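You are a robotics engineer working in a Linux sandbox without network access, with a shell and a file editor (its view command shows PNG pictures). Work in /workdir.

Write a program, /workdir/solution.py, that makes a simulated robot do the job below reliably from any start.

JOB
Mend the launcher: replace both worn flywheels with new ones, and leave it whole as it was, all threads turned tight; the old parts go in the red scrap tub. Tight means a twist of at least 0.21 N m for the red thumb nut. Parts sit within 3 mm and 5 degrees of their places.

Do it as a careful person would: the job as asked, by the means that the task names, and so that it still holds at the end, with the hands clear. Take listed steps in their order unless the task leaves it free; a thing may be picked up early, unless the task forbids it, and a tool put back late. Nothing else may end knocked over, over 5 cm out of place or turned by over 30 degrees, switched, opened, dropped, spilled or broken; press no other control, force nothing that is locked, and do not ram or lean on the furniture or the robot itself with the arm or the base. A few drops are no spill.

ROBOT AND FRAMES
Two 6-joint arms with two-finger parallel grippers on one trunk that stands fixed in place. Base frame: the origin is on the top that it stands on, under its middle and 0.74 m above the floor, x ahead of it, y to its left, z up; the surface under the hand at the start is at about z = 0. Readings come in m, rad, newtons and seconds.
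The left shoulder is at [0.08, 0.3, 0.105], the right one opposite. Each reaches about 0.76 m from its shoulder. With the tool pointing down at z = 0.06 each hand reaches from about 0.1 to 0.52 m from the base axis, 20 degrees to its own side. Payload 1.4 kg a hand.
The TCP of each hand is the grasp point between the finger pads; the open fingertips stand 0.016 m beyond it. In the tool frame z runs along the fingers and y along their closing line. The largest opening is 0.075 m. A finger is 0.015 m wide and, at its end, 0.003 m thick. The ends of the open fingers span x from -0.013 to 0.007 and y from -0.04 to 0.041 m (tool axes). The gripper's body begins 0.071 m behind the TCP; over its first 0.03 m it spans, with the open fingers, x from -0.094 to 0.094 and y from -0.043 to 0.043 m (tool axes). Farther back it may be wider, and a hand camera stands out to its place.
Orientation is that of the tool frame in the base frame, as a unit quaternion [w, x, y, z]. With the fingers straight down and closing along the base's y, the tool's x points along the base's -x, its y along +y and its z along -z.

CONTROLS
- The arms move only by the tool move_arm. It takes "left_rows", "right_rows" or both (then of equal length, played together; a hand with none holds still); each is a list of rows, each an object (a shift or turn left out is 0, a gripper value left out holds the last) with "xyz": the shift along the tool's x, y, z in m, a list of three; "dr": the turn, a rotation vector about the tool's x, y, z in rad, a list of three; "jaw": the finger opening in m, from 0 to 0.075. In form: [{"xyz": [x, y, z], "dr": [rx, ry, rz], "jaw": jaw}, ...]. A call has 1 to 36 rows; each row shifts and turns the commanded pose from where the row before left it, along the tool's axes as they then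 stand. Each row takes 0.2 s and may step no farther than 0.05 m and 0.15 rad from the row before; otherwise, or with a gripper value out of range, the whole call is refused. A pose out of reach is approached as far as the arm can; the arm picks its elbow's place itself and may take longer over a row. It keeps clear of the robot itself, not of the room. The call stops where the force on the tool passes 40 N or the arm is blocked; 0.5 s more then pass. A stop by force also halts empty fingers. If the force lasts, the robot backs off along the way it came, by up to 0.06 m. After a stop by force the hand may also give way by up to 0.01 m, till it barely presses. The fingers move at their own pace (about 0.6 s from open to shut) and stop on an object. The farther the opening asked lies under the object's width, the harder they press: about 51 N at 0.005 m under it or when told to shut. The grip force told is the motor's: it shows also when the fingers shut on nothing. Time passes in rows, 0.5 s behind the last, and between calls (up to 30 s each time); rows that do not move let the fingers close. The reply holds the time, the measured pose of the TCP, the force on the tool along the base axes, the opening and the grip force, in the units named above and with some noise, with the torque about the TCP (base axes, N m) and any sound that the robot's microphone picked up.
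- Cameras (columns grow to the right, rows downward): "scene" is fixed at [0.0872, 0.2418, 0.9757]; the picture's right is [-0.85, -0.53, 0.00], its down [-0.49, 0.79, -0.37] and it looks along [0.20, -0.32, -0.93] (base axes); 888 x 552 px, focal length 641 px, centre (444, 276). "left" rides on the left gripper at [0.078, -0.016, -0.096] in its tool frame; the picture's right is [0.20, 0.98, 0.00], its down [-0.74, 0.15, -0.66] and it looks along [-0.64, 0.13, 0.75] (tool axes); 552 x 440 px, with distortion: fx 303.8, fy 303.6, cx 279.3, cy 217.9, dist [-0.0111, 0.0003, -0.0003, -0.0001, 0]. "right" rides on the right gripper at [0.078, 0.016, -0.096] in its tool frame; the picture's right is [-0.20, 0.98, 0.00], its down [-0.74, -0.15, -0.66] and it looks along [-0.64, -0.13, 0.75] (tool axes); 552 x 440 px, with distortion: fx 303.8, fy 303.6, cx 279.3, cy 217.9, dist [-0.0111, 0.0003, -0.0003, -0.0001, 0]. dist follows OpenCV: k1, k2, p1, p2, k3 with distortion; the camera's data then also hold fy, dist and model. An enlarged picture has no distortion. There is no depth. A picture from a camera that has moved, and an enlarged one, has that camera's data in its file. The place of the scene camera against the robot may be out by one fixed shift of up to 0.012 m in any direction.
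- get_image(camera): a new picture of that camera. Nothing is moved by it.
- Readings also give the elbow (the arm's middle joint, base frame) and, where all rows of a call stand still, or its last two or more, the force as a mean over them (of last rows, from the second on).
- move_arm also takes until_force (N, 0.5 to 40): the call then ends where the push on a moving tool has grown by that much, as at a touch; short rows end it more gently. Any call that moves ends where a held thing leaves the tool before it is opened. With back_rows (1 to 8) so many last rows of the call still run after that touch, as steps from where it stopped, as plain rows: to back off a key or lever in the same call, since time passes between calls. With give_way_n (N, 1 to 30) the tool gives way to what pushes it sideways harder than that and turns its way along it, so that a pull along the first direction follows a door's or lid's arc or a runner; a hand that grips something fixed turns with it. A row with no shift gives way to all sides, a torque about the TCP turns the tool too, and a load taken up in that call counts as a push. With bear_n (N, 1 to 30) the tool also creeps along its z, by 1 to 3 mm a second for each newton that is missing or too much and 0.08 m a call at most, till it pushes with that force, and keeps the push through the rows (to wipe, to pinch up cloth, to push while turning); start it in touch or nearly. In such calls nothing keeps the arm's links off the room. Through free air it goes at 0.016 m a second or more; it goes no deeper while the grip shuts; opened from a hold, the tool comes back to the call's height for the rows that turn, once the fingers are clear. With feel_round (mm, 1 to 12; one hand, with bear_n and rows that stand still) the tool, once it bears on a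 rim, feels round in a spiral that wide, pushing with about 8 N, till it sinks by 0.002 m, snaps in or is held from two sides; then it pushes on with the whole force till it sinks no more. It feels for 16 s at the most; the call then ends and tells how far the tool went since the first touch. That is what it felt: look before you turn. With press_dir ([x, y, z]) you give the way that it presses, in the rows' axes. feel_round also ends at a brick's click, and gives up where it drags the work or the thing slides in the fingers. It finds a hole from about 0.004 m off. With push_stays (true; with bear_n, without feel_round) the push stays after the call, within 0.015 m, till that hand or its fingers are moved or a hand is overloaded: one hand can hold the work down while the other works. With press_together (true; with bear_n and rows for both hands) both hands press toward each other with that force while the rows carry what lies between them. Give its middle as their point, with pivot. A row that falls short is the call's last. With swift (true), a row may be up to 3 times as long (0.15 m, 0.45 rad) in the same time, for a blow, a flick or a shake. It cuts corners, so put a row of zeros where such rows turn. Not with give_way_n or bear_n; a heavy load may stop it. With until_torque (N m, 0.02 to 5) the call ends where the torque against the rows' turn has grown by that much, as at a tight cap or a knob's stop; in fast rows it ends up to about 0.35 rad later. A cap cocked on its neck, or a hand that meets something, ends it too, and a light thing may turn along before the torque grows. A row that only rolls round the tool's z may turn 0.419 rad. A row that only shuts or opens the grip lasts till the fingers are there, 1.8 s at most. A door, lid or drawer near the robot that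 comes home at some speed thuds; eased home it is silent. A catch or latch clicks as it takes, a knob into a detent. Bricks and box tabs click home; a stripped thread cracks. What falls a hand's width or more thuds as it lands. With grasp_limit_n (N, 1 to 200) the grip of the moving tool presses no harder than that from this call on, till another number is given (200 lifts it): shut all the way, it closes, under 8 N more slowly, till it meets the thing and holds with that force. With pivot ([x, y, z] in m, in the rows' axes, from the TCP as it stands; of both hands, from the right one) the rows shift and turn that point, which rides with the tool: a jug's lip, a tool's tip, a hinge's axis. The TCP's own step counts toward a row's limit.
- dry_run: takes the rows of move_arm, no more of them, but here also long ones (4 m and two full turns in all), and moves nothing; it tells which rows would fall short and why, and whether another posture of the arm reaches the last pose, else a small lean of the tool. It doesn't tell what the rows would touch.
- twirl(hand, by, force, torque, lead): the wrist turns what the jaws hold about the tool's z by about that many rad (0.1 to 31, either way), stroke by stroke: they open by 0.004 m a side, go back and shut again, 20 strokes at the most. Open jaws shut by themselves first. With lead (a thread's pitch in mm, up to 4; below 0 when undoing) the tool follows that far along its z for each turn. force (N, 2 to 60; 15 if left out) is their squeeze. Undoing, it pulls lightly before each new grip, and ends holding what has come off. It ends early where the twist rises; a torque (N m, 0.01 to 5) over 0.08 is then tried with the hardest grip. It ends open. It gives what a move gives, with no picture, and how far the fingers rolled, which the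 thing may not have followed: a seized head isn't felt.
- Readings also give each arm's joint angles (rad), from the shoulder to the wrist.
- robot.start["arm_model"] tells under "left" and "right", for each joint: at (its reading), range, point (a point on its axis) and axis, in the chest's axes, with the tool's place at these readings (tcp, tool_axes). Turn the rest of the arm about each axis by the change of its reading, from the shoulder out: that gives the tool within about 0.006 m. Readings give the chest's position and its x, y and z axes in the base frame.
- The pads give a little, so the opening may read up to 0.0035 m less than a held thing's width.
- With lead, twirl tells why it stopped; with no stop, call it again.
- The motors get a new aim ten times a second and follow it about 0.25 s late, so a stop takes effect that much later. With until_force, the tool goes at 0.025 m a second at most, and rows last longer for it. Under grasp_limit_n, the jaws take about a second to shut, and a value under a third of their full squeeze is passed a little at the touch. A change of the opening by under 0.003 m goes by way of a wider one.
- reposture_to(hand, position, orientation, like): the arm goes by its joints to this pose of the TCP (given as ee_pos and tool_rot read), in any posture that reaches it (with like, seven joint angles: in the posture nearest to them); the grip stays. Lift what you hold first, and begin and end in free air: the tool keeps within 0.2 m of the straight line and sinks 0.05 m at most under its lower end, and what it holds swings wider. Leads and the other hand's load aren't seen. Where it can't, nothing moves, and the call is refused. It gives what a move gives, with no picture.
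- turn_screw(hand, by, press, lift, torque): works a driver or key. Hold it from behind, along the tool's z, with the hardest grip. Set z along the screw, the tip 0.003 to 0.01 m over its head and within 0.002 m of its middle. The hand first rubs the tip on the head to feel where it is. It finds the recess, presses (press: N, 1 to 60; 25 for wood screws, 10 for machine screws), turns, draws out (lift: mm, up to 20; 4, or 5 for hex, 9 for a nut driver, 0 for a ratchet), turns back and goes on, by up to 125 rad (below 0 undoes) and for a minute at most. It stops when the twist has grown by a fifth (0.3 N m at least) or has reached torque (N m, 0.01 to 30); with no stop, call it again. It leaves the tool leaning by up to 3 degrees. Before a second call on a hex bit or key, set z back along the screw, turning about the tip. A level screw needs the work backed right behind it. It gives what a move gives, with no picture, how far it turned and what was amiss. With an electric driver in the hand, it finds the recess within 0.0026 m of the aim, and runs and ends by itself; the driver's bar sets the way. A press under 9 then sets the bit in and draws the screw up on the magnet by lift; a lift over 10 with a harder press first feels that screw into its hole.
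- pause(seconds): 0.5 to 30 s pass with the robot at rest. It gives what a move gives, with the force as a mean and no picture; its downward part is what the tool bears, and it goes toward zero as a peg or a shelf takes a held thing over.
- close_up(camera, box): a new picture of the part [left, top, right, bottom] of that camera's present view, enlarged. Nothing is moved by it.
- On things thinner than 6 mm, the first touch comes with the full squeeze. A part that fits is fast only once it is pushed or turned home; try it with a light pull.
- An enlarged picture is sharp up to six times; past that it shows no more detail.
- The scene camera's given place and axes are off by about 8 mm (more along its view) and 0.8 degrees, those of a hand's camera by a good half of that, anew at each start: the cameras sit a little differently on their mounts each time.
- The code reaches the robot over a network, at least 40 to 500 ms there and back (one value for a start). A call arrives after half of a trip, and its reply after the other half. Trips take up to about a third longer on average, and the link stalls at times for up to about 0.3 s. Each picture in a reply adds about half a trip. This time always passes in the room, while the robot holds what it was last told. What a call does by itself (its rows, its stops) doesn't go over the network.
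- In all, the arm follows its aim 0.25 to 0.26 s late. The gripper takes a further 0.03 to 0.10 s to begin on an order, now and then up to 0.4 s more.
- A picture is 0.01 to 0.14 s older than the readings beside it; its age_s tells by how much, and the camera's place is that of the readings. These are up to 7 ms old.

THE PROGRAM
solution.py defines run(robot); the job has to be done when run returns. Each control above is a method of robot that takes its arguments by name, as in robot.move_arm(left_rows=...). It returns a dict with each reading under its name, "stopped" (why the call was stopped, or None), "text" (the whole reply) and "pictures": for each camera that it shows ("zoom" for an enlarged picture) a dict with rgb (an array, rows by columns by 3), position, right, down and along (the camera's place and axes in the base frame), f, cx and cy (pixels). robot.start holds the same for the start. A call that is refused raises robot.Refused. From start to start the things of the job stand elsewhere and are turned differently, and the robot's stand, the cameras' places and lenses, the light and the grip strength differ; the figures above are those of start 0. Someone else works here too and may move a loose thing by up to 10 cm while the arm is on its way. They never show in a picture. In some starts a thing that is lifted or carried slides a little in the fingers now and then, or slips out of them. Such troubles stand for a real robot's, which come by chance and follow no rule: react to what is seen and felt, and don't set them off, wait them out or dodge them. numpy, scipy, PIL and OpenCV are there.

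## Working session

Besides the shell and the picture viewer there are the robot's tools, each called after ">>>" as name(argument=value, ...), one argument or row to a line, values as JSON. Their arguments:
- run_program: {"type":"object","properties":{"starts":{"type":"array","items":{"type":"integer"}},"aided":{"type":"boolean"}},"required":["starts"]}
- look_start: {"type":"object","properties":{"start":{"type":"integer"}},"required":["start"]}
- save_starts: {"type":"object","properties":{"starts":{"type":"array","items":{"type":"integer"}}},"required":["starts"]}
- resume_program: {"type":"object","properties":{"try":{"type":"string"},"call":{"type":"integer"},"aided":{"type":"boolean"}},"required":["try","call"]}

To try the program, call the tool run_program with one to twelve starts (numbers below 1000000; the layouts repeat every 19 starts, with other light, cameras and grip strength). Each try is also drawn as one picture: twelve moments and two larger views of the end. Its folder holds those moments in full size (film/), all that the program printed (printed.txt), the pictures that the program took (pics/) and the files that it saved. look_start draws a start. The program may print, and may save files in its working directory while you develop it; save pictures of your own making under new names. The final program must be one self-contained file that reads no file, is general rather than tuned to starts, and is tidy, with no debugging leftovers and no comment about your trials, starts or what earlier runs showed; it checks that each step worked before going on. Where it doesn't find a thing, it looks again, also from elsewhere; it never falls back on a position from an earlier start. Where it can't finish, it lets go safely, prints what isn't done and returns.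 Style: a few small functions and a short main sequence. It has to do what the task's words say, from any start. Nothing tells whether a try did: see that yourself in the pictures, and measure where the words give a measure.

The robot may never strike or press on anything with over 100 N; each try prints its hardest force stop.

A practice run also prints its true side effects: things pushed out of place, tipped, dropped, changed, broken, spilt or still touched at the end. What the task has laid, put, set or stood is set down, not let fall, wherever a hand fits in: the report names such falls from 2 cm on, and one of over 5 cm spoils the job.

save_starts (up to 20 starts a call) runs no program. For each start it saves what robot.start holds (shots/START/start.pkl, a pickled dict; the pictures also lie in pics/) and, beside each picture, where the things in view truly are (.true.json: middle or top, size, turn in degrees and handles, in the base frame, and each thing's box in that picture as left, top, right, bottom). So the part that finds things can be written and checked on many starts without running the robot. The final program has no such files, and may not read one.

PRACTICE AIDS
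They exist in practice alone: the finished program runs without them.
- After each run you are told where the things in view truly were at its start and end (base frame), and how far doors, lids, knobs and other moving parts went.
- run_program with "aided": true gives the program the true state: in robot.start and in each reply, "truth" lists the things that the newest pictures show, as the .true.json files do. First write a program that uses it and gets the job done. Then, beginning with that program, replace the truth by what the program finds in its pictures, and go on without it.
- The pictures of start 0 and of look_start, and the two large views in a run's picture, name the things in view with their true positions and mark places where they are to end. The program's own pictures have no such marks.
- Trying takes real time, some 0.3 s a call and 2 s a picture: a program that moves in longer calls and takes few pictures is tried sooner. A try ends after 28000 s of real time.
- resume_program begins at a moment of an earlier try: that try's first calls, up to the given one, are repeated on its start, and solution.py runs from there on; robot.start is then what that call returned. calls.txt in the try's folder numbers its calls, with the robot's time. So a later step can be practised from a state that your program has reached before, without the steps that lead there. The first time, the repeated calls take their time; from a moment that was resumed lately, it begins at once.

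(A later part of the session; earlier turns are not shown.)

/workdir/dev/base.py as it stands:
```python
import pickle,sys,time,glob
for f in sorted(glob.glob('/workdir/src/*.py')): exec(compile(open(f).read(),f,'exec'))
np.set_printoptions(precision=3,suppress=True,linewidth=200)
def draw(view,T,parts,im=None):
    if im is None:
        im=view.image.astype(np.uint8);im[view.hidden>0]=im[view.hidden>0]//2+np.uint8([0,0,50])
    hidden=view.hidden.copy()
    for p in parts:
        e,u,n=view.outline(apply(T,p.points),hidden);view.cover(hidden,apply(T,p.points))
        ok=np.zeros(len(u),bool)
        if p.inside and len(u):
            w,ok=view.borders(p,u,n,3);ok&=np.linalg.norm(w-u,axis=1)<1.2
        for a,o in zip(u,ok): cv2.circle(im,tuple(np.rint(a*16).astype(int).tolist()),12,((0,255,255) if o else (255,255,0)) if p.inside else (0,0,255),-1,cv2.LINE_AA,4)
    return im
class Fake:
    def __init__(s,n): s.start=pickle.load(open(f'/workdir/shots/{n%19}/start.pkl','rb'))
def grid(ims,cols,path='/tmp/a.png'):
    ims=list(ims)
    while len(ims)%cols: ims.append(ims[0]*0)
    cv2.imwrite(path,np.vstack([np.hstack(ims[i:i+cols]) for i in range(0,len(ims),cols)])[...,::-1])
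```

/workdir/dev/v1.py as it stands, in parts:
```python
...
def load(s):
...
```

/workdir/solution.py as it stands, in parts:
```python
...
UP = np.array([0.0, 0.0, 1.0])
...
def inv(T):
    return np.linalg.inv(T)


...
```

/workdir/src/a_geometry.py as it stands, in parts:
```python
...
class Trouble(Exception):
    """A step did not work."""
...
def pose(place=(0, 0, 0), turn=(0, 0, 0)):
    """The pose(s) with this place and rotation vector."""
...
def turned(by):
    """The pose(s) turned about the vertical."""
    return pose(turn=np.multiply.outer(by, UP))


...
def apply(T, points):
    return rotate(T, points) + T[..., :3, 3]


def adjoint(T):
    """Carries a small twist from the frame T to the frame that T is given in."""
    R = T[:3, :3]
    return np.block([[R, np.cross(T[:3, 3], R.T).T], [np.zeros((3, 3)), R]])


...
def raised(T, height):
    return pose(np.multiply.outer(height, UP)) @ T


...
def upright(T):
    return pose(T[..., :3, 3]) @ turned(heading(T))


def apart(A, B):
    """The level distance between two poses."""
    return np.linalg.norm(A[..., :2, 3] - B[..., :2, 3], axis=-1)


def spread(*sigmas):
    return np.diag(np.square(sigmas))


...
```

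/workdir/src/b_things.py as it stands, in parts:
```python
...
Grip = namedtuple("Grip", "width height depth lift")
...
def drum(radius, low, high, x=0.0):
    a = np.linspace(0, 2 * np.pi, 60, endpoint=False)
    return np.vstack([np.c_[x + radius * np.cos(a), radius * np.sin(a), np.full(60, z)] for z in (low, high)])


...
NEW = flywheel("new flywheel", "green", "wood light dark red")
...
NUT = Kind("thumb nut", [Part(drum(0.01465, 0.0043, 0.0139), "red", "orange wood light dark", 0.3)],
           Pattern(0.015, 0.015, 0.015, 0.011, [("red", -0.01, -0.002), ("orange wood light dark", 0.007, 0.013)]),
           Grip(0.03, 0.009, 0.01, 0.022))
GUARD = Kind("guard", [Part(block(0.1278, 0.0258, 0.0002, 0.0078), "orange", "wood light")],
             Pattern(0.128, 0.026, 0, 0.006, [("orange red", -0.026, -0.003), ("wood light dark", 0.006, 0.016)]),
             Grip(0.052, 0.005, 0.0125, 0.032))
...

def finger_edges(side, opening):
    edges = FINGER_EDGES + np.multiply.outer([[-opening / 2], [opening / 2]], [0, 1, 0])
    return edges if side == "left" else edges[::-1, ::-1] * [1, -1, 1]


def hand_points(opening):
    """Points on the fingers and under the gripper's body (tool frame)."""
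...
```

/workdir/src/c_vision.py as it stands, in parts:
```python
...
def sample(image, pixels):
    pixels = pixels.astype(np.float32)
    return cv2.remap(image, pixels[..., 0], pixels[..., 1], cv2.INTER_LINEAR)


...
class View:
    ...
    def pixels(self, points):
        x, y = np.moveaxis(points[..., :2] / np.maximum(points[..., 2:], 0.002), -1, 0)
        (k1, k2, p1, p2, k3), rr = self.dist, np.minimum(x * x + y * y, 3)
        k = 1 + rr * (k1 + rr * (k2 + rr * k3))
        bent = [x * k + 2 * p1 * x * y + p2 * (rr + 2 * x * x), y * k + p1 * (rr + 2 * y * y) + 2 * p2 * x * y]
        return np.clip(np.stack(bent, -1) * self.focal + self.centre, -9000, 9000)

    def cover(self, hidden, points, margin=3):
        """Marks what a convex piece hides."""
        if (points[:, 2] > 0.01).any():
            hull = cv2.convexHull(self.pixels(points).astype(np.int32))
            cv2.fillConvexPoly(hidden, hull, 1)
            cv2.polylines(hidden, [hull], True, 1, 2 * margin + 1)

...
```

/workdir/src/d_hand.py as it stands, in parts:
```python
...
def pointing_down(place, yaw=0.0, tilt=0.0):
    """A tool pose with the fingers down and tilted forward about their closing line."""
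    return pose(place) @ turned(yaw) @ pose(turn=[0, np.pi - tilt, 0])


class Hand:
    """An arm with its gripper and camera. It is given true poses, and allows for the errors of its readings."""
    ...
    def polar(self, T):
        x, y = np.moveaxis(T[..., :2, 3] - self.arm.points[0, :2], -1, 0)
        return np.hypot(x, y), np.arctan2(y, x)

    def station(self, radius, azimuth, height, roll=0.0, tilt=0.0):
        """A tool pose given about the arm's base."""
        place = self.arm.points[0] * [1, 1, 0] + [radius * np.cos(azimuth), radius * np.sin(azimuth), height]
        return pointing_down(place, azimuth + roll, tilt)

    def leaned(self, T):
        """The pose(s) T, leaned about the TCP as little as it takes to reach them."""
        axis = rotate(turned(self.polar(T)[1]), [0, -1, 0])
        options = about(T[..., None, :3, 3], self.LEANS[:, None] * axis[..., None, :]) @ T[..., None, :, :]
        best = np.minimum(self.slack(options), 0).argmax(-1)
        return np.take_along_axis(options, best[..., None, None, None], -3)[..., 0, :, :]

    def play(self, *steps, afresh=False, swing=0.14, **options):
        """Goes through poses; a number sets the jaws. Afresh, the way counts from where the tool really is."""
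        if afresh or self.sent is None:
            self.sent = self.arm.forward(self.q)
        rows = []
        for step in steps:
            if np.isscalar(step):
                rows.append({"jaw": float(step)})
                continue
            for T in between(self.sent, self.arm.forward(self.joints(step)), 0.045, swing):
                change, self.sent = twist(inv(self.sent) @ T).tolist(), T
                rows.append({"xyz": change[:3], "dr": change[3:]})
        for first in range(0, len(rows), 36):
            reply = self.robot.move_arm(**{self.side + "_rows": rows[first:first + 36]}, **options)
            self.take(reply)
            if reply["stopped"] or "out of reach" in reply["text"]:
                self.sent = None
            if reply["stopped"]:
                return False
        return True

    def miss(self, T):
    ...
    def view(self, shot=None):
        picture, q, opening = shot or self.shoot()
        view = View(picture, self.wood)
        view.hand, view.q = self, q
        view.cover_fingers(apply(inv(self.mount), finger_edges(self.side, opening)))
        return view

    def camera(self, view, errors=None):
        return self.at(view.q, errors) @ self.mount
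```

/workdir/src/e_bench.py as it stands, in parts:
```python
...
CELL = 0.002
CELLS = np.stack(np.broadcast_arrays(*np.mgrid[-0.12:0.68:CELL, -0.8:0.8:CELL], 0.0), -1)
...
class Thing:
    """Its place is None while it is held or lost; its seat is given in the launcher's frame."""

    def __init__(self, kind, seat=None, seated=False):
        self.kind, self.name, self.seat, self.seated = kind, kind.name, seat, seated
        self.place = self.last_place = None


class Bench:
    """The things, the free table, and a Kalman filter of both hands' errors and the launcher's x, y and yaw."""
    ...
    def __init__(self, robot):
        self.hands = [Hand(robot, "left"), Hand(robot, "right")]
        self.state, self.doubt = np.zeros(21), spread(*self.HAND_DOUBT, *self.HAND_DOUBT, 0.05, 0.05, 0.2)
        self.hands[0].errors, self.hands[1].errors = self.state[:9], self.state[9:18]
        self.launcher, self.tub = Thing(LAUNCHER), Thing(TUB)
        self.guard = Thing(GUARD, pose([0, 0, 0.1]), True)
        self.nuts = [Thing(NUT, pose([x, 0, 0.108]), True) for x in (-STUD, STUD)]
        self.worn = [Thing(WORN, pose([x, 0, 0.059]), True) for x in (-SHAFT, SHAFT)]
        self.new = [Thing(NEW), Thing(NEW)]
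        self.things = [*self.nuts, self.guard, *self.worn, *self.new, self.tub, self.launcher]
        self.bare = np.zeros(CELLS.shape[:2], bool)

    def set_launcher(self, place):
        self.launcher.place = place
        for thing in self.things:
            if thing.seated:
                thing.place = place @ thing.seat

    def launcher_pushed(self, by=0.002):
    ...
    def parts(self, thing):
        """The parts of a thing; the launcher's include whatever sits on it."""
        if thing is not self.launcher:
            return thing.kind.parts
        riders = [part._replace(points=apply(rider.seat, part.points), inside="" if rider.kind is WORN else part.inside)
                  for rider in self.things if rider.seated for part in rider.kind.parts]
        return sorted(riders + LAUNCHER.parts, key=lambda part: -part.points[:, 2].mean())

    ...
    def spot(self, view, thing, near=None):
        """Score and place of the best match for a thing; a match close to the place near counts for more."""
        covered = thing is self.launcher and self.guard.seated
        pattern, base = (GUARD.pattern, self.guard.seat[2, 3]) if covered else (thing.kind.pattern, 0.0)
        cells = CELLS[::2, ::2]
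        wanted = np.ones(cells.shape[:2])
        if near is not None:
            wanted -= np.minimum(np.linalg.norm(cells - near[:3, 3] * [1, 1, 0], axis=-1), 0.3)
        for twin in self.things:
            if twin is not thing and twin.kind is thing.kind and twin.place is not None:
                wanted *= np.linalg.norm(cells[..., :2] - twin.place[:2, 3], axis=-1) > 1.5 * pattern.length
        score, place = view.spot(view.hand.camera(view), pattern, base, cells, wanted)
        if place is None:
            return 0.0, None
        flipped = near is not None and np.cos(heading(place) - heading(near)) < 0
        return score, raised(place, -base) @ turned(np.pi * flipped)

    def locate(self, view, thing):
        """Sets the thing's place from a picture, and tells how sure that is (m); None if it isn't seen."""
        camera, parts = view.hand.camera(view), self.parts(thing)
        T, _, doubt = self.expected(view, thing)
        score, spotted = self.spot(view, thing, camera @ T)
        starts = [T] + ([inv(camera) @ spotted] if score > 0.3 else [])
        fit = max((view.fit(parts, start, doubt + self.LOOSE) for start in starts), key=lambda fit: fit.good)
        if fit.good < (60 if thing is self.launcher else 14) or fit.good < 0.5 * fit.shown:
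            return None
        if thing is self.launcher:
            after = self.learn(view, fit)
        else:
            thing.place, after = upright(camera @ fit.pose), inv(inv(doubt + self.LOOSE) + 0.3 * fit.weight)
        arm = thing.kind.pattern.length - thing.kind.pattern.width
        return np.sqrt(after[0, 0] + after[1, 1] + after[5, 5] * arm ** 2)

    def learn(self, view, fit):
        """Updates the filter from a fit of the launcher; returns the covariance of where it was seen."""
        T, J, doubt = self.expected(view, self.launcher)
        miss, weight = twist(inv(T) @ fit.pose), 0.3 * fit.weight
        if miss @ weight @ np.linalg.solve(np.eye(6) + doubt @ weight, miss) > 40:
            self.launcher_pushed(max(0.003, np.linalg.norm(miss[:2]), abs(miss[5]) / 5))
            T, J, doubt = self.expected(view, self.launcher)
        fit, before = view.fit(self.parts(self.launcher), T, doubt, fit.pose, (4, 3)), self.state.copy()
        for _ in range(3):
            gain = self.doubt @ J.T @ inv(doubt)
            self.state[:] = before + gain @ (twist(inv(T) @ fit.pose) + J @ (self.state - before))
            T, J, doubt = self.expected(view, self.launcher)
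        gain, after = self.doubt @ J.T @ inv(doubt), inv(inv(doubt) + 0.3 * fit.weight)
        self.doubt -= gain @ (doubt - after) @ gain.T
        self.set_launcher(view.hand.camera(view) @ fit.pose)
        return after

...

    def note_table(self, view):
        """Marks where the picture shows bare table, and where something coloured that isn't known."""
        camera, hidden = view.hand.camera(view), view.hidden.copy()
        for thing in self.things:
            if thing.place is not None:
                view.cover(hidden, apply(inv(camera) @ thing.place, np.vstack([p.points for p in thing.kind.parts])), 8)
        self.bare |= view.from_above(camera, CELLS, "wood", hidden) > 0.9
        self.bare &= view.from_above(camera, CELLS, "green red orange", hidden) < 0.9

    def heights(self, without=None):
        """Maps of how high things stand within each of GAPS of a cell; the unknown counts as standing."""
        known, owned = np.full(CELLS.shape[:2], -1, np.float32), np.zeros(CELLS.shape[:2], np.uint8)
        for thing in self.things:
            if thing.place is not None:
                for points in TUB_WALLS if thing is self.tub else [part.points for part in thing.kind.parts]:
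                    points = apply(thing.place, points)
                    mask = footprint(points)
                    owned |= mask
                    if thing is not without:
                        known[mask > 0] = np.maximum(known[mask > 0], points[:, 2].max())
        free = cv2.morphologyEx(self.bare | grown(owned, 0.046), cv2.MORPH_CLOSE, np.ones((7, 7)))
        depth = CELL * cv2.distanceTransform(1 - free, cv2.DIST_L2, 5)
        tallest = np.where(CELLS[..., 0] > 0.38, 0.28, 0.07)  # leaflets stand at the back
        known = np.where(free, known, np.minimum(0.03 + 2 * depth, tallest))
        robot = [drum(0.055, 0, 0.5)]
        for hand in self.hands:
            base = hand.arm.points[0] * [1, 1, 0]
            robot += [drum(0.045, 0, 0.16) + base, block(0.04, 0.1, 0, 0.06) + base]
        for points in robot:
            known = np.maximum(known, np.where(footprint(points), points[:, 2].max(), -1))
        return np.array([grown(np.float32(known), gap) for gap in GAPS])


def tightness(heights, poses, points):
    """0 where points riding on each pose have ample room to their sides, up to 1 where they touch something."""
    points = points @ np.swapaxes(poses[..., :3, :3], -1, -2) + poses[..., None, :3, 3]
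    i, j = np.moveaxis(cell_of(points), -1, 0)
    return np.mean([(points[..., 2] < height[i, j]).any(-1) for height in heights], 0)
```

View /tmp/a.png

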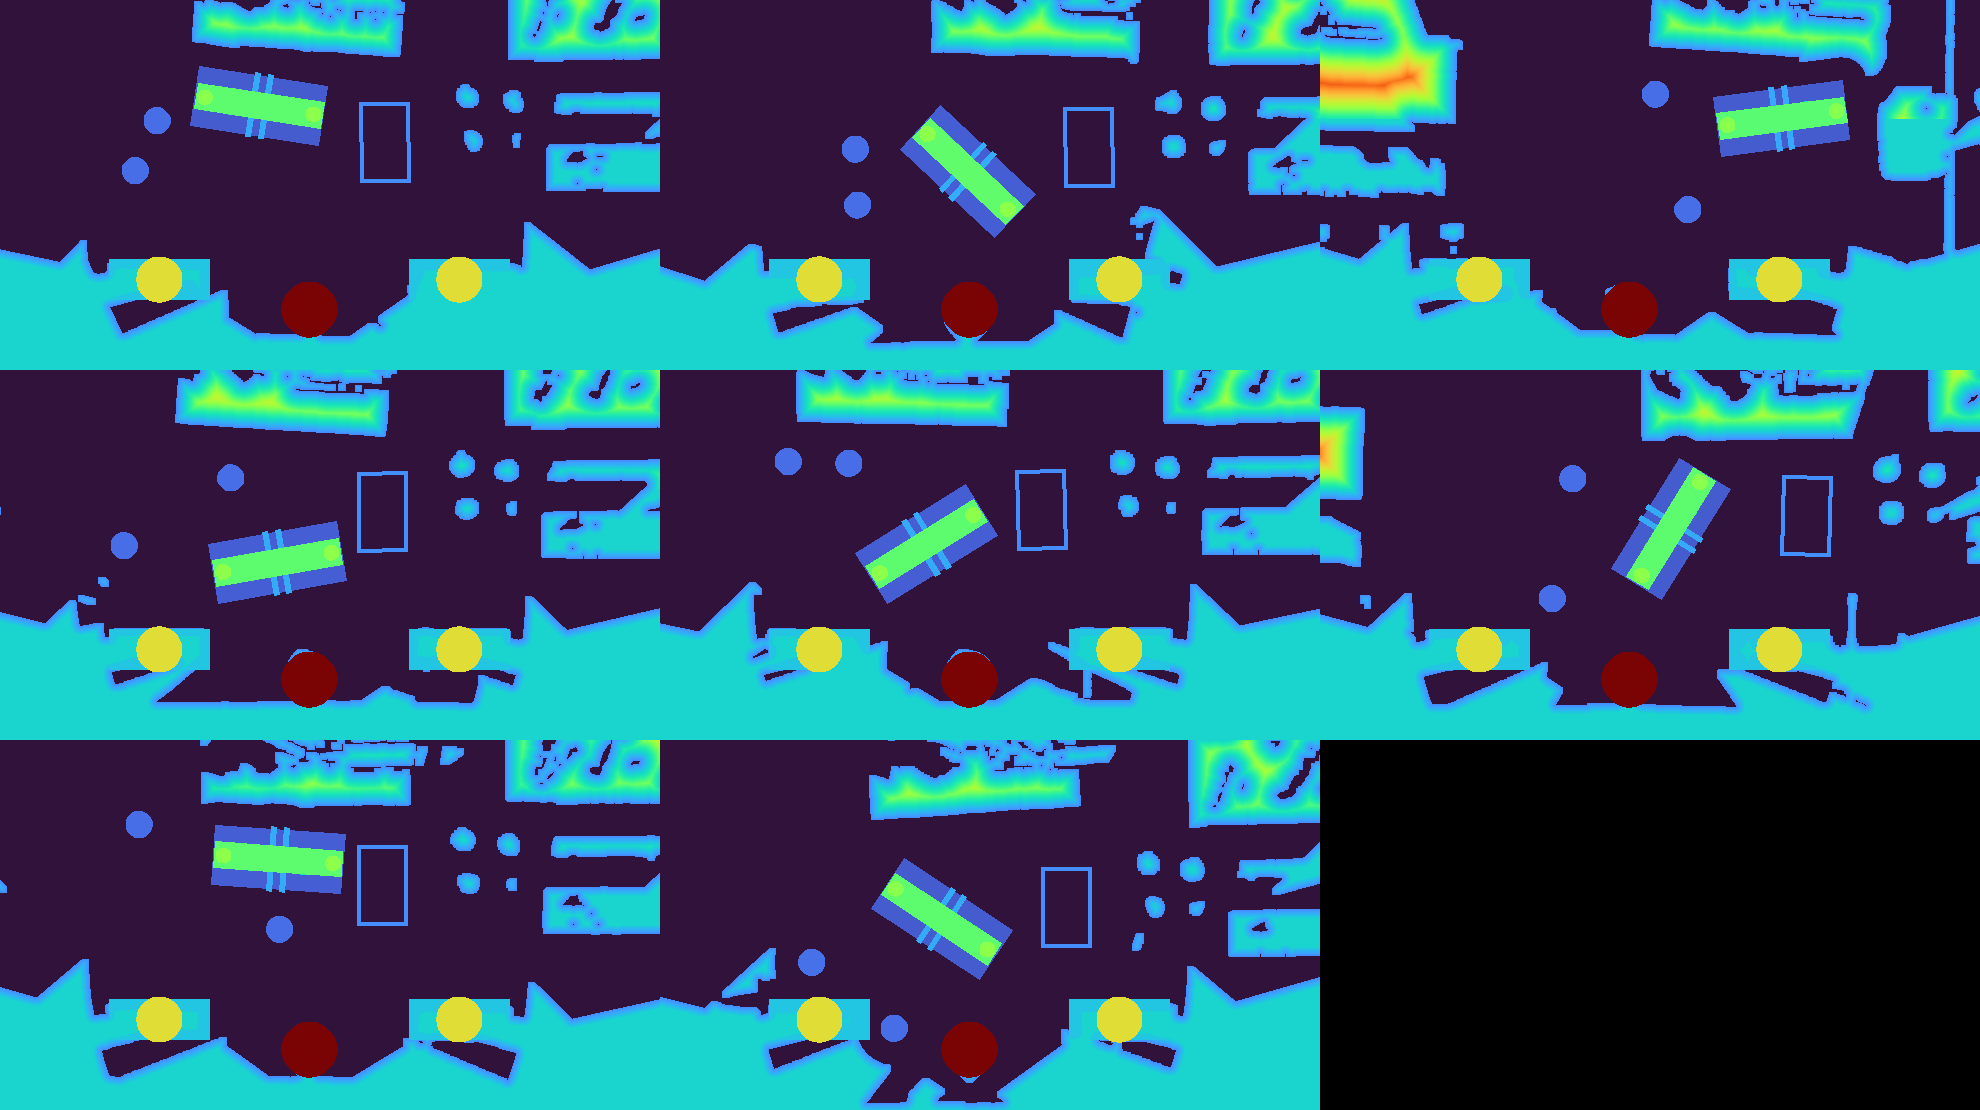

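View /tmp/b.png

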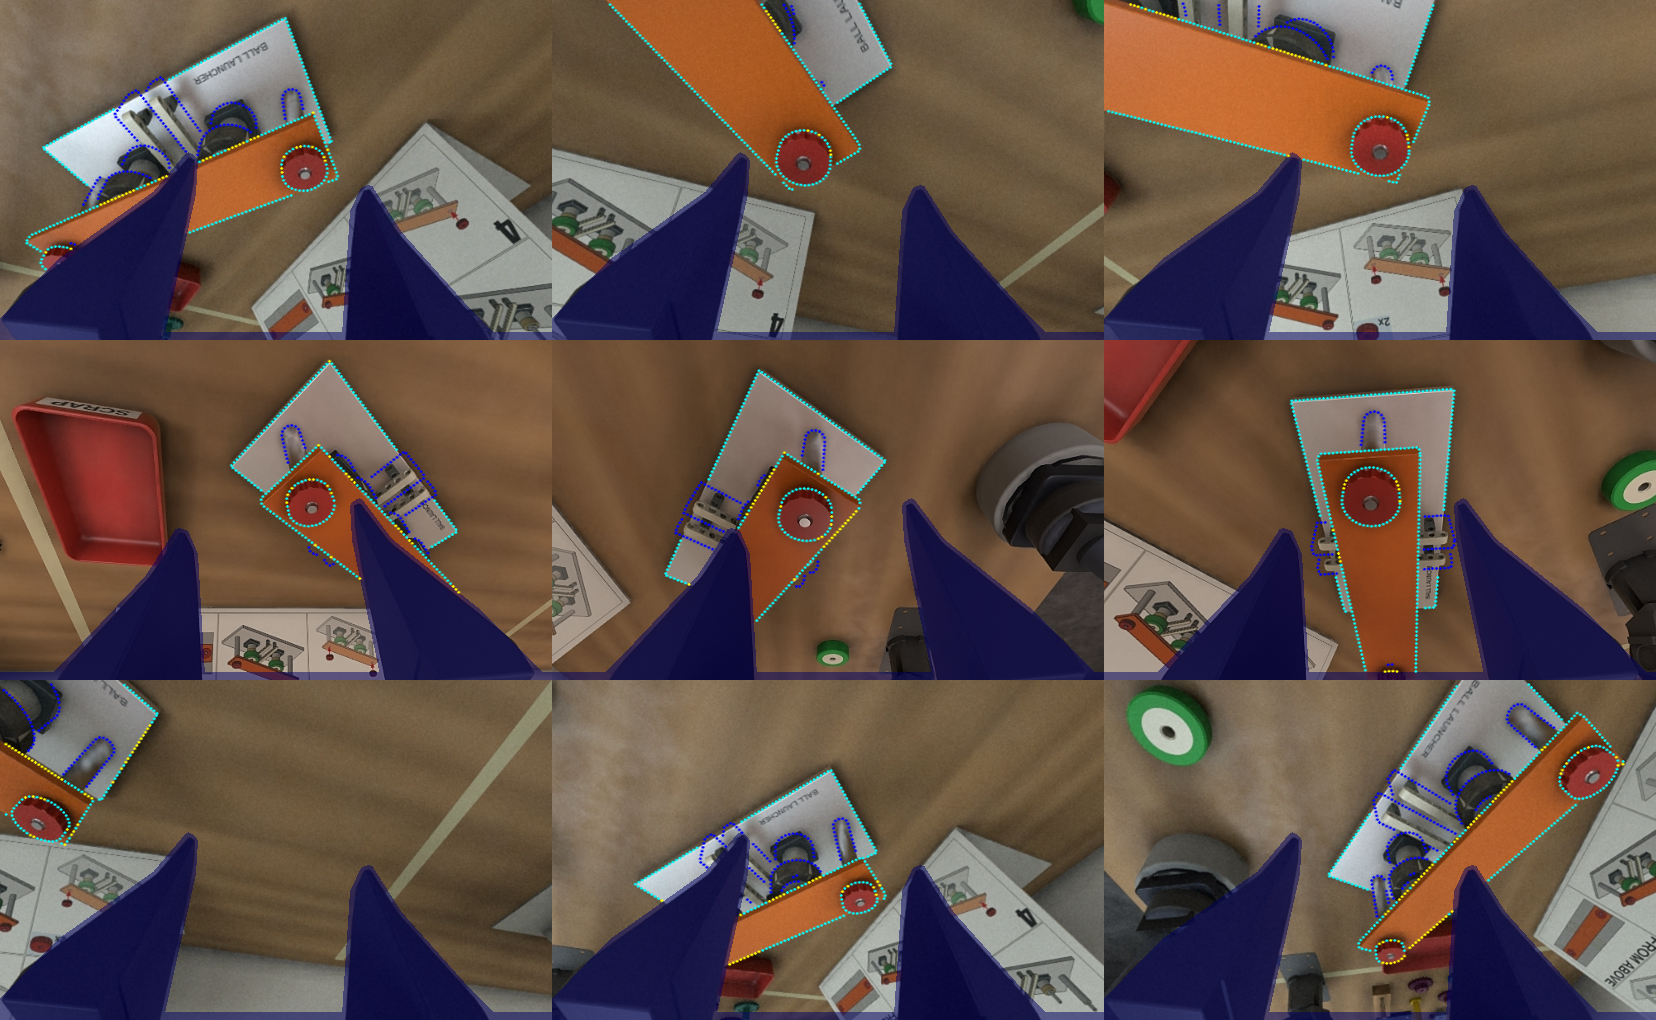

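```bash
cd /workdir && python3 - <<'E'
import re
p='/workdir/src/e_bench.py';s=open(p).read()
s=s.replace('''    """Its place is None while it is held or lost; its seat is given in the launcher's frame."""

    def __init__(self, kind, seat=None, seated=False):
        self.kind, self.name, self.seat, self.seated = kind, kind.name, seat, seated
        self.place = self.last_place = None
''','''    """Its place is None while it is held or lost. Its seat is its pose on the launcher or in the tub."""

    def __init__(self, kind, seat=None, on=None):
        self.kind, self.name, self.seat, self.on = kind, kind.name, seat, on
        self.place = self.last_place = None
''')
s=s.replace('''pose([0, 0, 0.1]), True)''','''pose([0, 0, 0.1]), self.launcher)''').replace('''0.108]), True)''','''0.108]), self.launcher)''').replace('''0.059]), True)''','''0.059]), self.launcher)''')
s=s.replace('''        self.new = [Thing(NEW), Thing(NEW)]
''','''        self.new = [Thing(NEW, wheel.seat) for wheel in self.worn]
''')
s=s.replace('''    def set_launcher(self, place):
        self.launcher.place = place
        for thing in self.things:
            if thing.seated:
                thing.place = place @ thing.seat
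''','''    def set_place(self, thing, place):
        thing.place = thing.last_place = place
        for rider in self.things:
            if rider.on is thing:
                self.set_place(rider, place @ rider.seat)
''')
s=s.replace('if rider.seated for part','if rider.on is thing for part').replace('thing is self.launcher and self.guard.seated','self.guard.on is thing')
s=s.replace('''            thing.place, after = upright(camera @ fit.pose), inv(inv(doubt + self.LOOSE) + 0.3 * fit.weight)
''','''            self.set_place(thing, upright(camera @ fit.pose))
            after = inv(inv(doubt + self.LOOSE) + 0.3 * fit.weight)
''')
s=s.replace('self.set_launcher(view.hand','self.set_place(self.launcher, view.hand')
s=s.replace('''        tallest = np.where(CELLS[..., 0] > 0.38, 0.28, 0.07)  # leaflets stand at the back
        known = np.where(free, known, np.minimum(0.03 + 2 * depth, tallest))
''','''        known = np.where(free, known, np.minimum(0.03 + 2 * depth, 0.07))
        leaflets = cv2.morphologyEx(1 - free, cv2.MORPH_OPEN, np.ones((21, 61))) & (CELLS[..., 0] > 0.35)
        behind = CELL * np.cumsum(np.maximum.accumulate(leaflets), 0)
        known = np.maximum(known, np.where(behind > 0, np.minimum(0.02 + 2.3 * behind, 0.28), -1))
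''')
s=s.replace('''    def note_table(self, view):''','''    def off_seat(self, view, thing):
        """How far a thing stands off its seat on the launcher, just located in this picture; None if not seen."""
        above = [part._replace(points=apply(inv(thing.seat), part.points), inside="")
                 for part in self.parts(self.launcher) if part.points[:, 2].min() > thing.seat[2, 3] + 0.003
                 and abs(part.points[:, 0].mean() - thing.seat[0, 3]) > 0.01]
        T, sway = inv(view.hand.camera(view)) @ thing.place, 0.05 if thing.kind is GUARD else 0.003
        doubt = spread(0.0005, 0.0005, 0.01, sway, sway, 0.003)
        fit = max((view.fit(above + thing.kind.parts, T, doubt, T @ pose(rise * UP)) for rise in (0, 0.012, 0.03)),
                  key=lambda fit: fit.good)
        if fit.good < 14 or fit.good < 0.5 * fit.shown:
            return None
        return apply(inv(T) @ fit.pose, underside(thing.kind))[:, 2].max()

    def note_table(self, view):''')
open(p,'w').write(s)
p='/workdir/src/b_things.py';s=open(p).read()
s=s.replace('Grip(0.03, 0.009, 0.01, 0.022)','Grip(0.03, 0.011, 0.01, 0.022)')
s=s.replace('''def finger_edges(''','''def underside(kind):
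    length, width = kind.pattern[:2]
    if length == width:
        return drum(width, 0, 0)[:60:2]
    return np.array([[x, y, 0] for x in np.linspace(-length, length, 27) for y in (-width, 0, width)])


def finger_edges(''')
open(p,'w').write(s)
p='/workdir/src/d_hand.py';s=open(p).read()
s=s.replace('''            if reply["stopped"]:
                return False
        return True
''','''            if reply["stopped"] and "feel_round" not in options:
                raise Trouble(f"the {self.side} hand was stopped ({reply['stopped']})")
''')
s=s.replace('''    def camera(self, view, errors=None):''','''    def holds(self, thing):
        return abs(self.opening - thing.kind.grip.width + 0.001) < 0.004

    def check_load(self, view):
        """Measures how the load lies in the fingers, and marks what it hides."""
        parts, T, A = self.load.kind.parts, inv(self.hold @ self.mount), adjoint(self.hold)
        if not self.holds(self.load):
            raise Trouble(f"the {self.load.name} slipped out of the fingers")
        fit = view.fit(parts, T, A @ spread(0.003, 0.0004, 0.003, 0.015, 0.06, 0.01) @ A.T, reaches=(30, 15, 8, 4, 3))
        if fit.good >= max(14, 0.4 * fit.shown):
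            self.hold = inv(self.mount @ fit.pose)
        view.cover(view.hidden, apply(inv(self.hold @ self.mount), parts[-1].points), 5)

    def camera(self, view, errors=None):''')
open(p,'w').write(s)
E
cat > src/f_plan.py <<'E'


# ---------------------------------------------------------------- choosing hands, holds and places

ROLLS = np.arange(-2.2, 2.21, 0.1)
TILTS = np.arange(-0.3, 0.71, 0.1)


def holds(kind):
    """The tool poses, in a thing's frame, in which it may be gripped."""
    return [pointing_down(kind.grip.height * UP, yaw, tilt) @ pose(-kind.grip.depth * UP)
            for tilt in TILTS for yaw in ((0, np.pi) if kind is GUARD else (0,))]


def tilt_of(hold):
    return np.arccos(min(1, -hold[2, 2]))


def tools(hand, kind, hold, places, rolls=ROLLS):
    """For each place the tool poses that hold a thing there; a round one may be held from any side."""
    if kind is GUARD:
        return upright(places)[:, None] @ hold
    return pose(places[:, None, :3, 3]) @ turned(hand.polar(places)[1][:, None] + rolls) @ hold


def is_seat(place):
    return place[2, 3] > 0.05


def awkwardness(heights, hand, kind, hold, places):
    """The cost of each of those tool poses; infinite if out of reach or in the way of something."""
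    poses = tools(hand, kind, hold, places)
    slack = np.minimum(hand.slack(poses), hand.slack(raised(poses, kind.grip.lift if is_seat(places[0]) else 0.01)))
    cost, reached = np.full(slack.shape, np.inf), slack > 0
    tight = tightness(heights, poses[reached], hand_points(kind.grip.width + 0.012))
    cost[reached] = np.where(tight < 1, 3 * tight ** 2, np.inf) + np.maximum(0, 1 - slack[reached] / 0.2) ** 2
    return cost


def widest_arc(cost):
    """The first and last index of the longest run of rolls that are easy enough to turn a nut through."""
    edges = np.flatnonzero(np.diff(np.r_[0, cost < 1, 0])).reshape(-1, 2)
    return max(edges - [0, 1], key=np.ptp, default=(0, 0))


def costs(heights, hand, kind, hold, places):
    """As awkwardness, but a nut on its stud is met in the middle of the arc that the hand can turn through."""
    cost = awkwardness(heights, hand, kind, hold, places)
    if kind is NUT and is_seat(places[0]):
        first, last = widest_arc(cost[0])
        cost[:] = np.inf
        if last - first >= 6:
            cost[0, (first + last) // 2] = 30 / (last - first)
    return cost + 2 * tilt_of(hold)


def table_spots(bench, thing):
    x, y = np.mgrid[0.12:0.43:0.025, -0.55:0.56:0.025].reshape(2, -1)
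    yaws = np.radians(range(0, 360, 15) if thing.kind is GUARD else [0])
    spots = (pose(np.c_[x, y, 0 * x])[:, None] @ turned(yaws)).reshape(-1, 4, 4)
    return spots[tightness(bench.heights(thing), spots, underside(thing.kind)) == 0]


def tub_spots(bench, thing):
    spots = bench.tub.place @ pose(np.array([[x, 0, 0.004] for x in (-0.04, -0.033, 0.033, 0.04)]))
    return spots[tightness(bench.heights(thing), spots, underside(thing.kind)) < 0.9]


def seat_spots(bench, thing):
    return (bench.launcher.place @ thing.seat)[None]


def plan(bench, thing, spots):
    """The hand and hold that take a thing to one of the spots (None: anywhere on the table).

    If there is none, it gives the hand and hold for a first leg, and the spots from which the rest can be done.
    """
    heights, grips = bench.heights(thing), [(hand, hold) for hand in bench.hands for hold in holds(thing.kind)]

    def rate(places, wanted=np.zeros(len(grips))):
        return np.array([costs(heights, hand, thing.kind, hold, places).min(1) + extra if extra < np.inf
                         else np.full(len(places), np.inf) for (hand, hold), extra in zip(grips, wanted)])

    take = rate(thing.place[None])[:, 0]
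    if spots is not None and not len(spots):
        raise Trouble(f"there is no room for the {thing.name}")
    give = 0 * np.isinf(take) if spots is None else rate(spots).min(1)
    if min(take + give) < np.inf:
        return *grips[np.argmin(take + give)], None
    stops = table_spots(bench, thing)
    onward = rate(stops, give).min(0)
    both = rate(stops, take) + onward
    if both.min() == np.inf:
        raise Trouble(f"no hand can take the {thing.name} there")
    best = both.min(1).argmin()
    return *grips[best], stops[both[best] < both.min() + 0.3]
E
cat > dev/p1.py <<'E'
exec(open('/workdir/dev/base.py').read())
LAY={0:((0.213,0.09,-98),(0.403,-0.105),(0.414,0.004),(0.332,-0.245)),1:((0.406,0.108,-98),(0.276,0.355),(0.379,0.312),(0.332,-0.145)),2:((0.288,-0.002,-133),(0.223,0.22),(0.341,0.22),(0.332,-0.245)),
3:((0.382,-0.302,-82),(0.196,-0.118),(0.424,-0.047),(0.332,-0.545)),4:((0.226,0.075,-87),(0.364,-0.034),(0.361,0.072),(0.282,-0.195)),5:((0.227,0.077,-89),(0.395,-0.013),(0.368,0.216),(0.332,-0.145)),
6:((0.291,0.057,-99),(0.382,0.289),(0.427,0.113),(0.332,-0.245)),7:((0.235,-0.004,-104),(0.386,-0.027),(0.31,0.218),(0.332,-0.245)),8:((0.226,0.064,-80),(0.396,0.155),(0.259,0.369),(0.332,-0.145)),
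9:((0.262,0.085,-58),(0.425,0.238),(0.437,0.358),(0.332,-0.145)),10:((0.227,-0.011,-108),(0.414,-0.063),(0.203,0.217),(0.332,-0.245)),11:((0.373,0.072,-73),(0.283,0.308),(0.449,0.279),(0.332,-0.145)),
12:((0.3,-0.076,-31),(0.158,0.156),(0.401,0.118),(0.332,-0.345)),13:((0.337,0.088,-65),(0.262,0.382),(0.319,0.297),(0.332,-0.145)),14:((0.276,0.068,-68),(0.44,0.016),(0.3,0.3),(0.332,-0.245)),
15:((0.268,0.047,-75),(0.276,0.253),(0.431,0.193),(0.332,-0.245)),16:((0.247,0.086,-72),(0.412,0.009),(0.249,0.29),(0.332,-0.145)),17:((0.383,0.064,-94),(0.452,0.342),(0.243,0.06),(0.332,-0.145)),18:((0.263,0.056,-124),(0.045,0.152),(0.18,0.312),(0.282,-0.195))}
def mk(s):
    B=Bench(Fake(s));L,a,b,t=LAY[s]
    B.set_place(B.launcher,pose([L[0],L[1],0],np.radians(L[2])*UP));B.set_place(B.tub,pose([*t,0]))
    for w,p in zip(B.new,sorted([a,b],key=lambda p:-p[1])): B.set_place(w,pose([*p,0]))
    B.bare[:]=(CELLS[...,0]>0)&(CELLS[...,0]<0.51);return B
if __name__=='__main__':
  for s in map(int,sys.argv[1:]):
    B=mk(s);out=[];t0=time.time()
    for th,goal in [(t,None) for t in B.nuts+[B.guard]]+[(t,tub_spots) for t in B.worn]+[(t,seat_spots) for t in B.new+[B.guard]+B.nuts]:
        txt=th.name[0]
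        for k in range(3):
            try: H,hold,stops=plan(B,th,goal and goal(B,th))
            except Trouble as e: txt+=' FAIL';break
            hs=B.heights(th);c0=costs(hs,H,th.kind,hold,th.place[None]).min()
            sp=stops if stops is not None else (goal or table_spots)(B,th)
            c=costs(hs,H,th.kind,hold,sp).min(1)+2*apart(sp,th.place)
            txt+=f"{H.side[0].upper()}{tilt_of(hold)*10:.0f}({c0-2*tilt_of(hold):.1f},{c.min()-2*tilt_of(hold):.1f})"
            th.on=B.launcher if (goal is seat_spots and stops is None) else None;B.set_place(th,sp[c.argmin()])
            if stops is None:break
        out.append(txt)
    print(s,*out,round(time.time()-t0))
E
(python3 dev/p1.py 0 1 2 3 4 5 6 7 8 9 > /tmp/p1.txt 2>&1 &  python3 dev/p1.py 10 11 12 13 14 15 16 17 18 > /tmp/p2.txt 2>&1; wait); cat /tmp/p1.txt /tmp/p2.txt
```

```text
0 tL1(1.4,0.2) tR1(1.2,0.2) gL1(0.1,0.3) wR3(0.0,2.3) wR1(0.1,2.9) nL0(0.1,0.5) nR1(0.0,0.5) gL0(0.0,0.8) tL1(0.0,1.6) tR1(0.0,1.5) 3
1 tL2(1.4,0.2) tL5(1.4,0.2) gL3(0.2,0.4) wL0(0.2,3.3) wL4(0.0,2.6) nL0(0.0,0.7) nL1(0.0,0.7) gL2(0.0,0.8) tL2(0.0,1.7) tL4(0.0,1.9) 3
2 tL3(1.2,0.2) tR1(1.0,0.2) gR2(0.0,0.7) wR2(0.0,2.1) wR0(0.1,2.7) nL0(0.0,0.6) nL0(0.0,0.9) gR2(0.0,0.7) tL2(0.0,1.8) tR1(0.0,1.2) 3
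3 tR2(1.2,0.2) tR2(1.4,0.3) gR0(0.6,0.3) wR0(0.0,2.1) wR1(0.0,1.9) nR0(0.0,0.4) nR0(0.0,0.7) gR0(0.0,0.9) tR1(0.0,1.6) tR2(0.0,1.6) 3
4 tL1(1.4,0.2) tR2(1.2,0.3) gL1(0.1,0.4) wR3(0.0,2.2) wR0(0.3,2.7) nL0(0.0,0.3) nL0(0.0,0.3) gL1(0.0,0.6) tL1(0.0,1.6) tR1(0.0,1.6) 3
5 tL1(1.4,0.2) tR2(1.2,0.2) gL1(0.1,0.5) wL0(0.0,3.2) wR1(0.0,2.0) nL0(0.0,0.3) nL0(0.0,0.4) gL1(0.0,0.7) tL1(0.0,1.6) tR1(0.0,1.6) 3
6 tL1(1.1,0.2) tR2(1.2,0.2) gL2(0.1,0.3) wR3(0.0,2.2) wR0(0.5,2.7) nL0(0.0,0.4) nL0(0.0,0.5) gL1(0.0,0.7) tL1(0.0,1.3) tR1(0.0,1.7) 3
7 tL1(1.1,0.2) tR1(1.2,0.2) gR2(0.0,0.6) wR2(0.0,2.1) wR0(0.0,2.7) nL0(0.0,0.4) nR0(0.0,0.4) gR1(0.1,0.7) tL1(0.0,1.3) tR1(0.0,1.4) 3
8 tL2(1.2,0.2) tR1(1.2,0.2) gL1(0.1,0.6) wR2(0.3,2.1) wR1(0.0,1.9) nL0(0.0,0.5) nL0(0.0,0.5) gL1(0.0,0.7) tL1(0.0,1.7) tR1(0.0,1.5) 3
9 tL1(1.5,0.2) tR3(1.3,0.2) gL1(0.1,0.3) wL0(0.0,3.2) wR2(0.0,2.2) nL0(0.0,0.6) nL1(0.0,0.5) gL1(0.0,0.4) tL1(0.0,1.7) tR3(0.0,1.5) 3
10 tL1(1.1,0.2) tR1(1.2,0.3) gR2(0.0,0.6) wR2(0.0,2.1) wR0(0.0,2.7) nL0(0.0,0.4) nR0(0.0,0.4) gR1(0.0,0.9) tL1(0.0,1.3) tR1(0.0,1.4) 3
11 tL2(1.0,0.2) tR4(1.5,0.2) gL3(0.0,0.3) wL0(0.1,3.2) wR3(0.0,2.5) nL0(0.0,0.5) nL1(0.1,0.9) gL2(0.0,0.5) tL1(0.0,1.5) tR4(0.0,1.7) 3
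12 tR2(1.2,0.2) tR3(1.2,0.2) gR1(0.4,0.3) wR0(0.0,2.8) wR0(0.1,2.7) nR0(0.0,0.5) nR3(0.1,0.5) gR0(0.0,0.9) tR1(0.0,1.6) tR3(0.0,1.4) 3
13 tL1(1.0,0.2) tR4(1.5,0.2) gL2(0.0,0.3) wL0(0.0,3.2) wR2(0.3,2.6) nL0(0.0,0.5) nL0(0.0,0.8) gL2(0.0,0.3) tL1(0.0,1.2) tR4(0.0,1.7) 3
14 tL1(1.2,0.2) tR3(1.2,0.2) gL1(0.2,0.4) wR3(0.0,2.3) wR0(0.4,2.8) nL0(0.0,0.4) nL1(0.1,0.3) gL1(0.0,0.5) tL1(0.0,1.5) tR2(0.0,1.7) 3
15 tL1(1.1,0.2) tR2(1.2,0.2) gL2(0.0,0.3) wR2(0.4,2.2) wR0(0.2,2.7) nL0(0.0,0.3) nL0(0.0,0.7) gL1(0.0,0.6) tL1(0.0,1.3) tR2(0.0,1.5) 3
16 tL1(1.5,0.2) tR2(1.4,0.2) gL1(0.1,0.4) wL0(0.0,3.3) wR1(0.3,1.9) nL0(0.0,0.3) nL0(0.0,0.4) gL1(0.0,0.5) tL1(0.0,1.7) tR2(0.0,1.6) 3
17 tL2(1.4,0.2) tR3(1.5,0.2) gL4(0.0,0.4) wL0(0.2,3.2) wR2(0.3,2.1) nL0(0.1,0.7) nL1(0.0,0.7) gL3(0.0,0.7) tL2(0.0,1.6) tR3(0.0,1.7) 3
18 tL1(1.2,0.2) tR1(1.1,0.2) gL1(0.3,0.3) wL2(0.0,3.0) wR1(0.0,2.7) nL0(0.1,0.5) nL0(1.0,0.5) gL0(0.0,0.8) tL1(0.0,1.5) tR1(0.0,1.3) 3
```

```bash
cd /workdir && cat > dev/cov.py <<'E'
exec(open('/workdir/dev/base.py').read())
F=Fake(0);H=Hand(F,'left');H.wood=np.array([130,95,62.]);v=H.view((F.start['pictures']['left'],H.q,0.075))
C=CELLS[::4,::4];r=np.linalg.norm(C[...,:2]-H.arm.points[0,:2],axis=-1)
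want=(r>0.09)&(r<0.55)&(C[...,0]>0.02)&(C[...,0]<0.5)&(C[...,1]>-0.05)&(C[...,1]<0.66)
ok=np.float32(cv2.erode(1-v.hidden,np.ones((41,41)),borderValue=0));cands={}
for rad in (0.16,0.2,0.25,0.3):
  for az in np.arange(-1.2,1.01,0.2):
    for roll in np.arange(-1.8,1.81,0.3):
        T=H.leaned(H.station(rad,az,0.19,roll))
        if H.slack(T)<0 or T[0,3]>0.3: continue
        cam=T@H.mount;o=C-cam[:3,3];steep=np.linalg.norm(o[...,:2],axis=-1)<-1.3*o[...,2]
        cands[(rad,round(az,1),round(roll,1))]=(sample(ok,v.pixels(o@cam[:3,:3]))>0.9)&steep&want
n=np.zeros(want.shape)
for k in range(8):
    b=max(cands,key=lambda c:(cands[c]*0.12**n).sum());n+=cands[b];print([float(x) for x in b],(n[want]>0).mean().round(2),(n[want]>1).mean().round(2))
E
python3 dev/cov.py
```

```text
[0.2, -0.6, 0.9] 0.32 0.0
[0.2, 0.6, 0.6] 0.58 0.04
[0.2, -0.6, -1.2] 0.75 0.14
[0.2, 0.6, 1.2] 0.87 0.27
[0.2, -0.0, -1.2] 0.93 0.44
[0.3, -0.8, -0.9] 0.98 0.55
[0.25, 0.4, 1.5] 0.99 0.7
[0.16, -1.2, -1.2] 1.0 0.79
```

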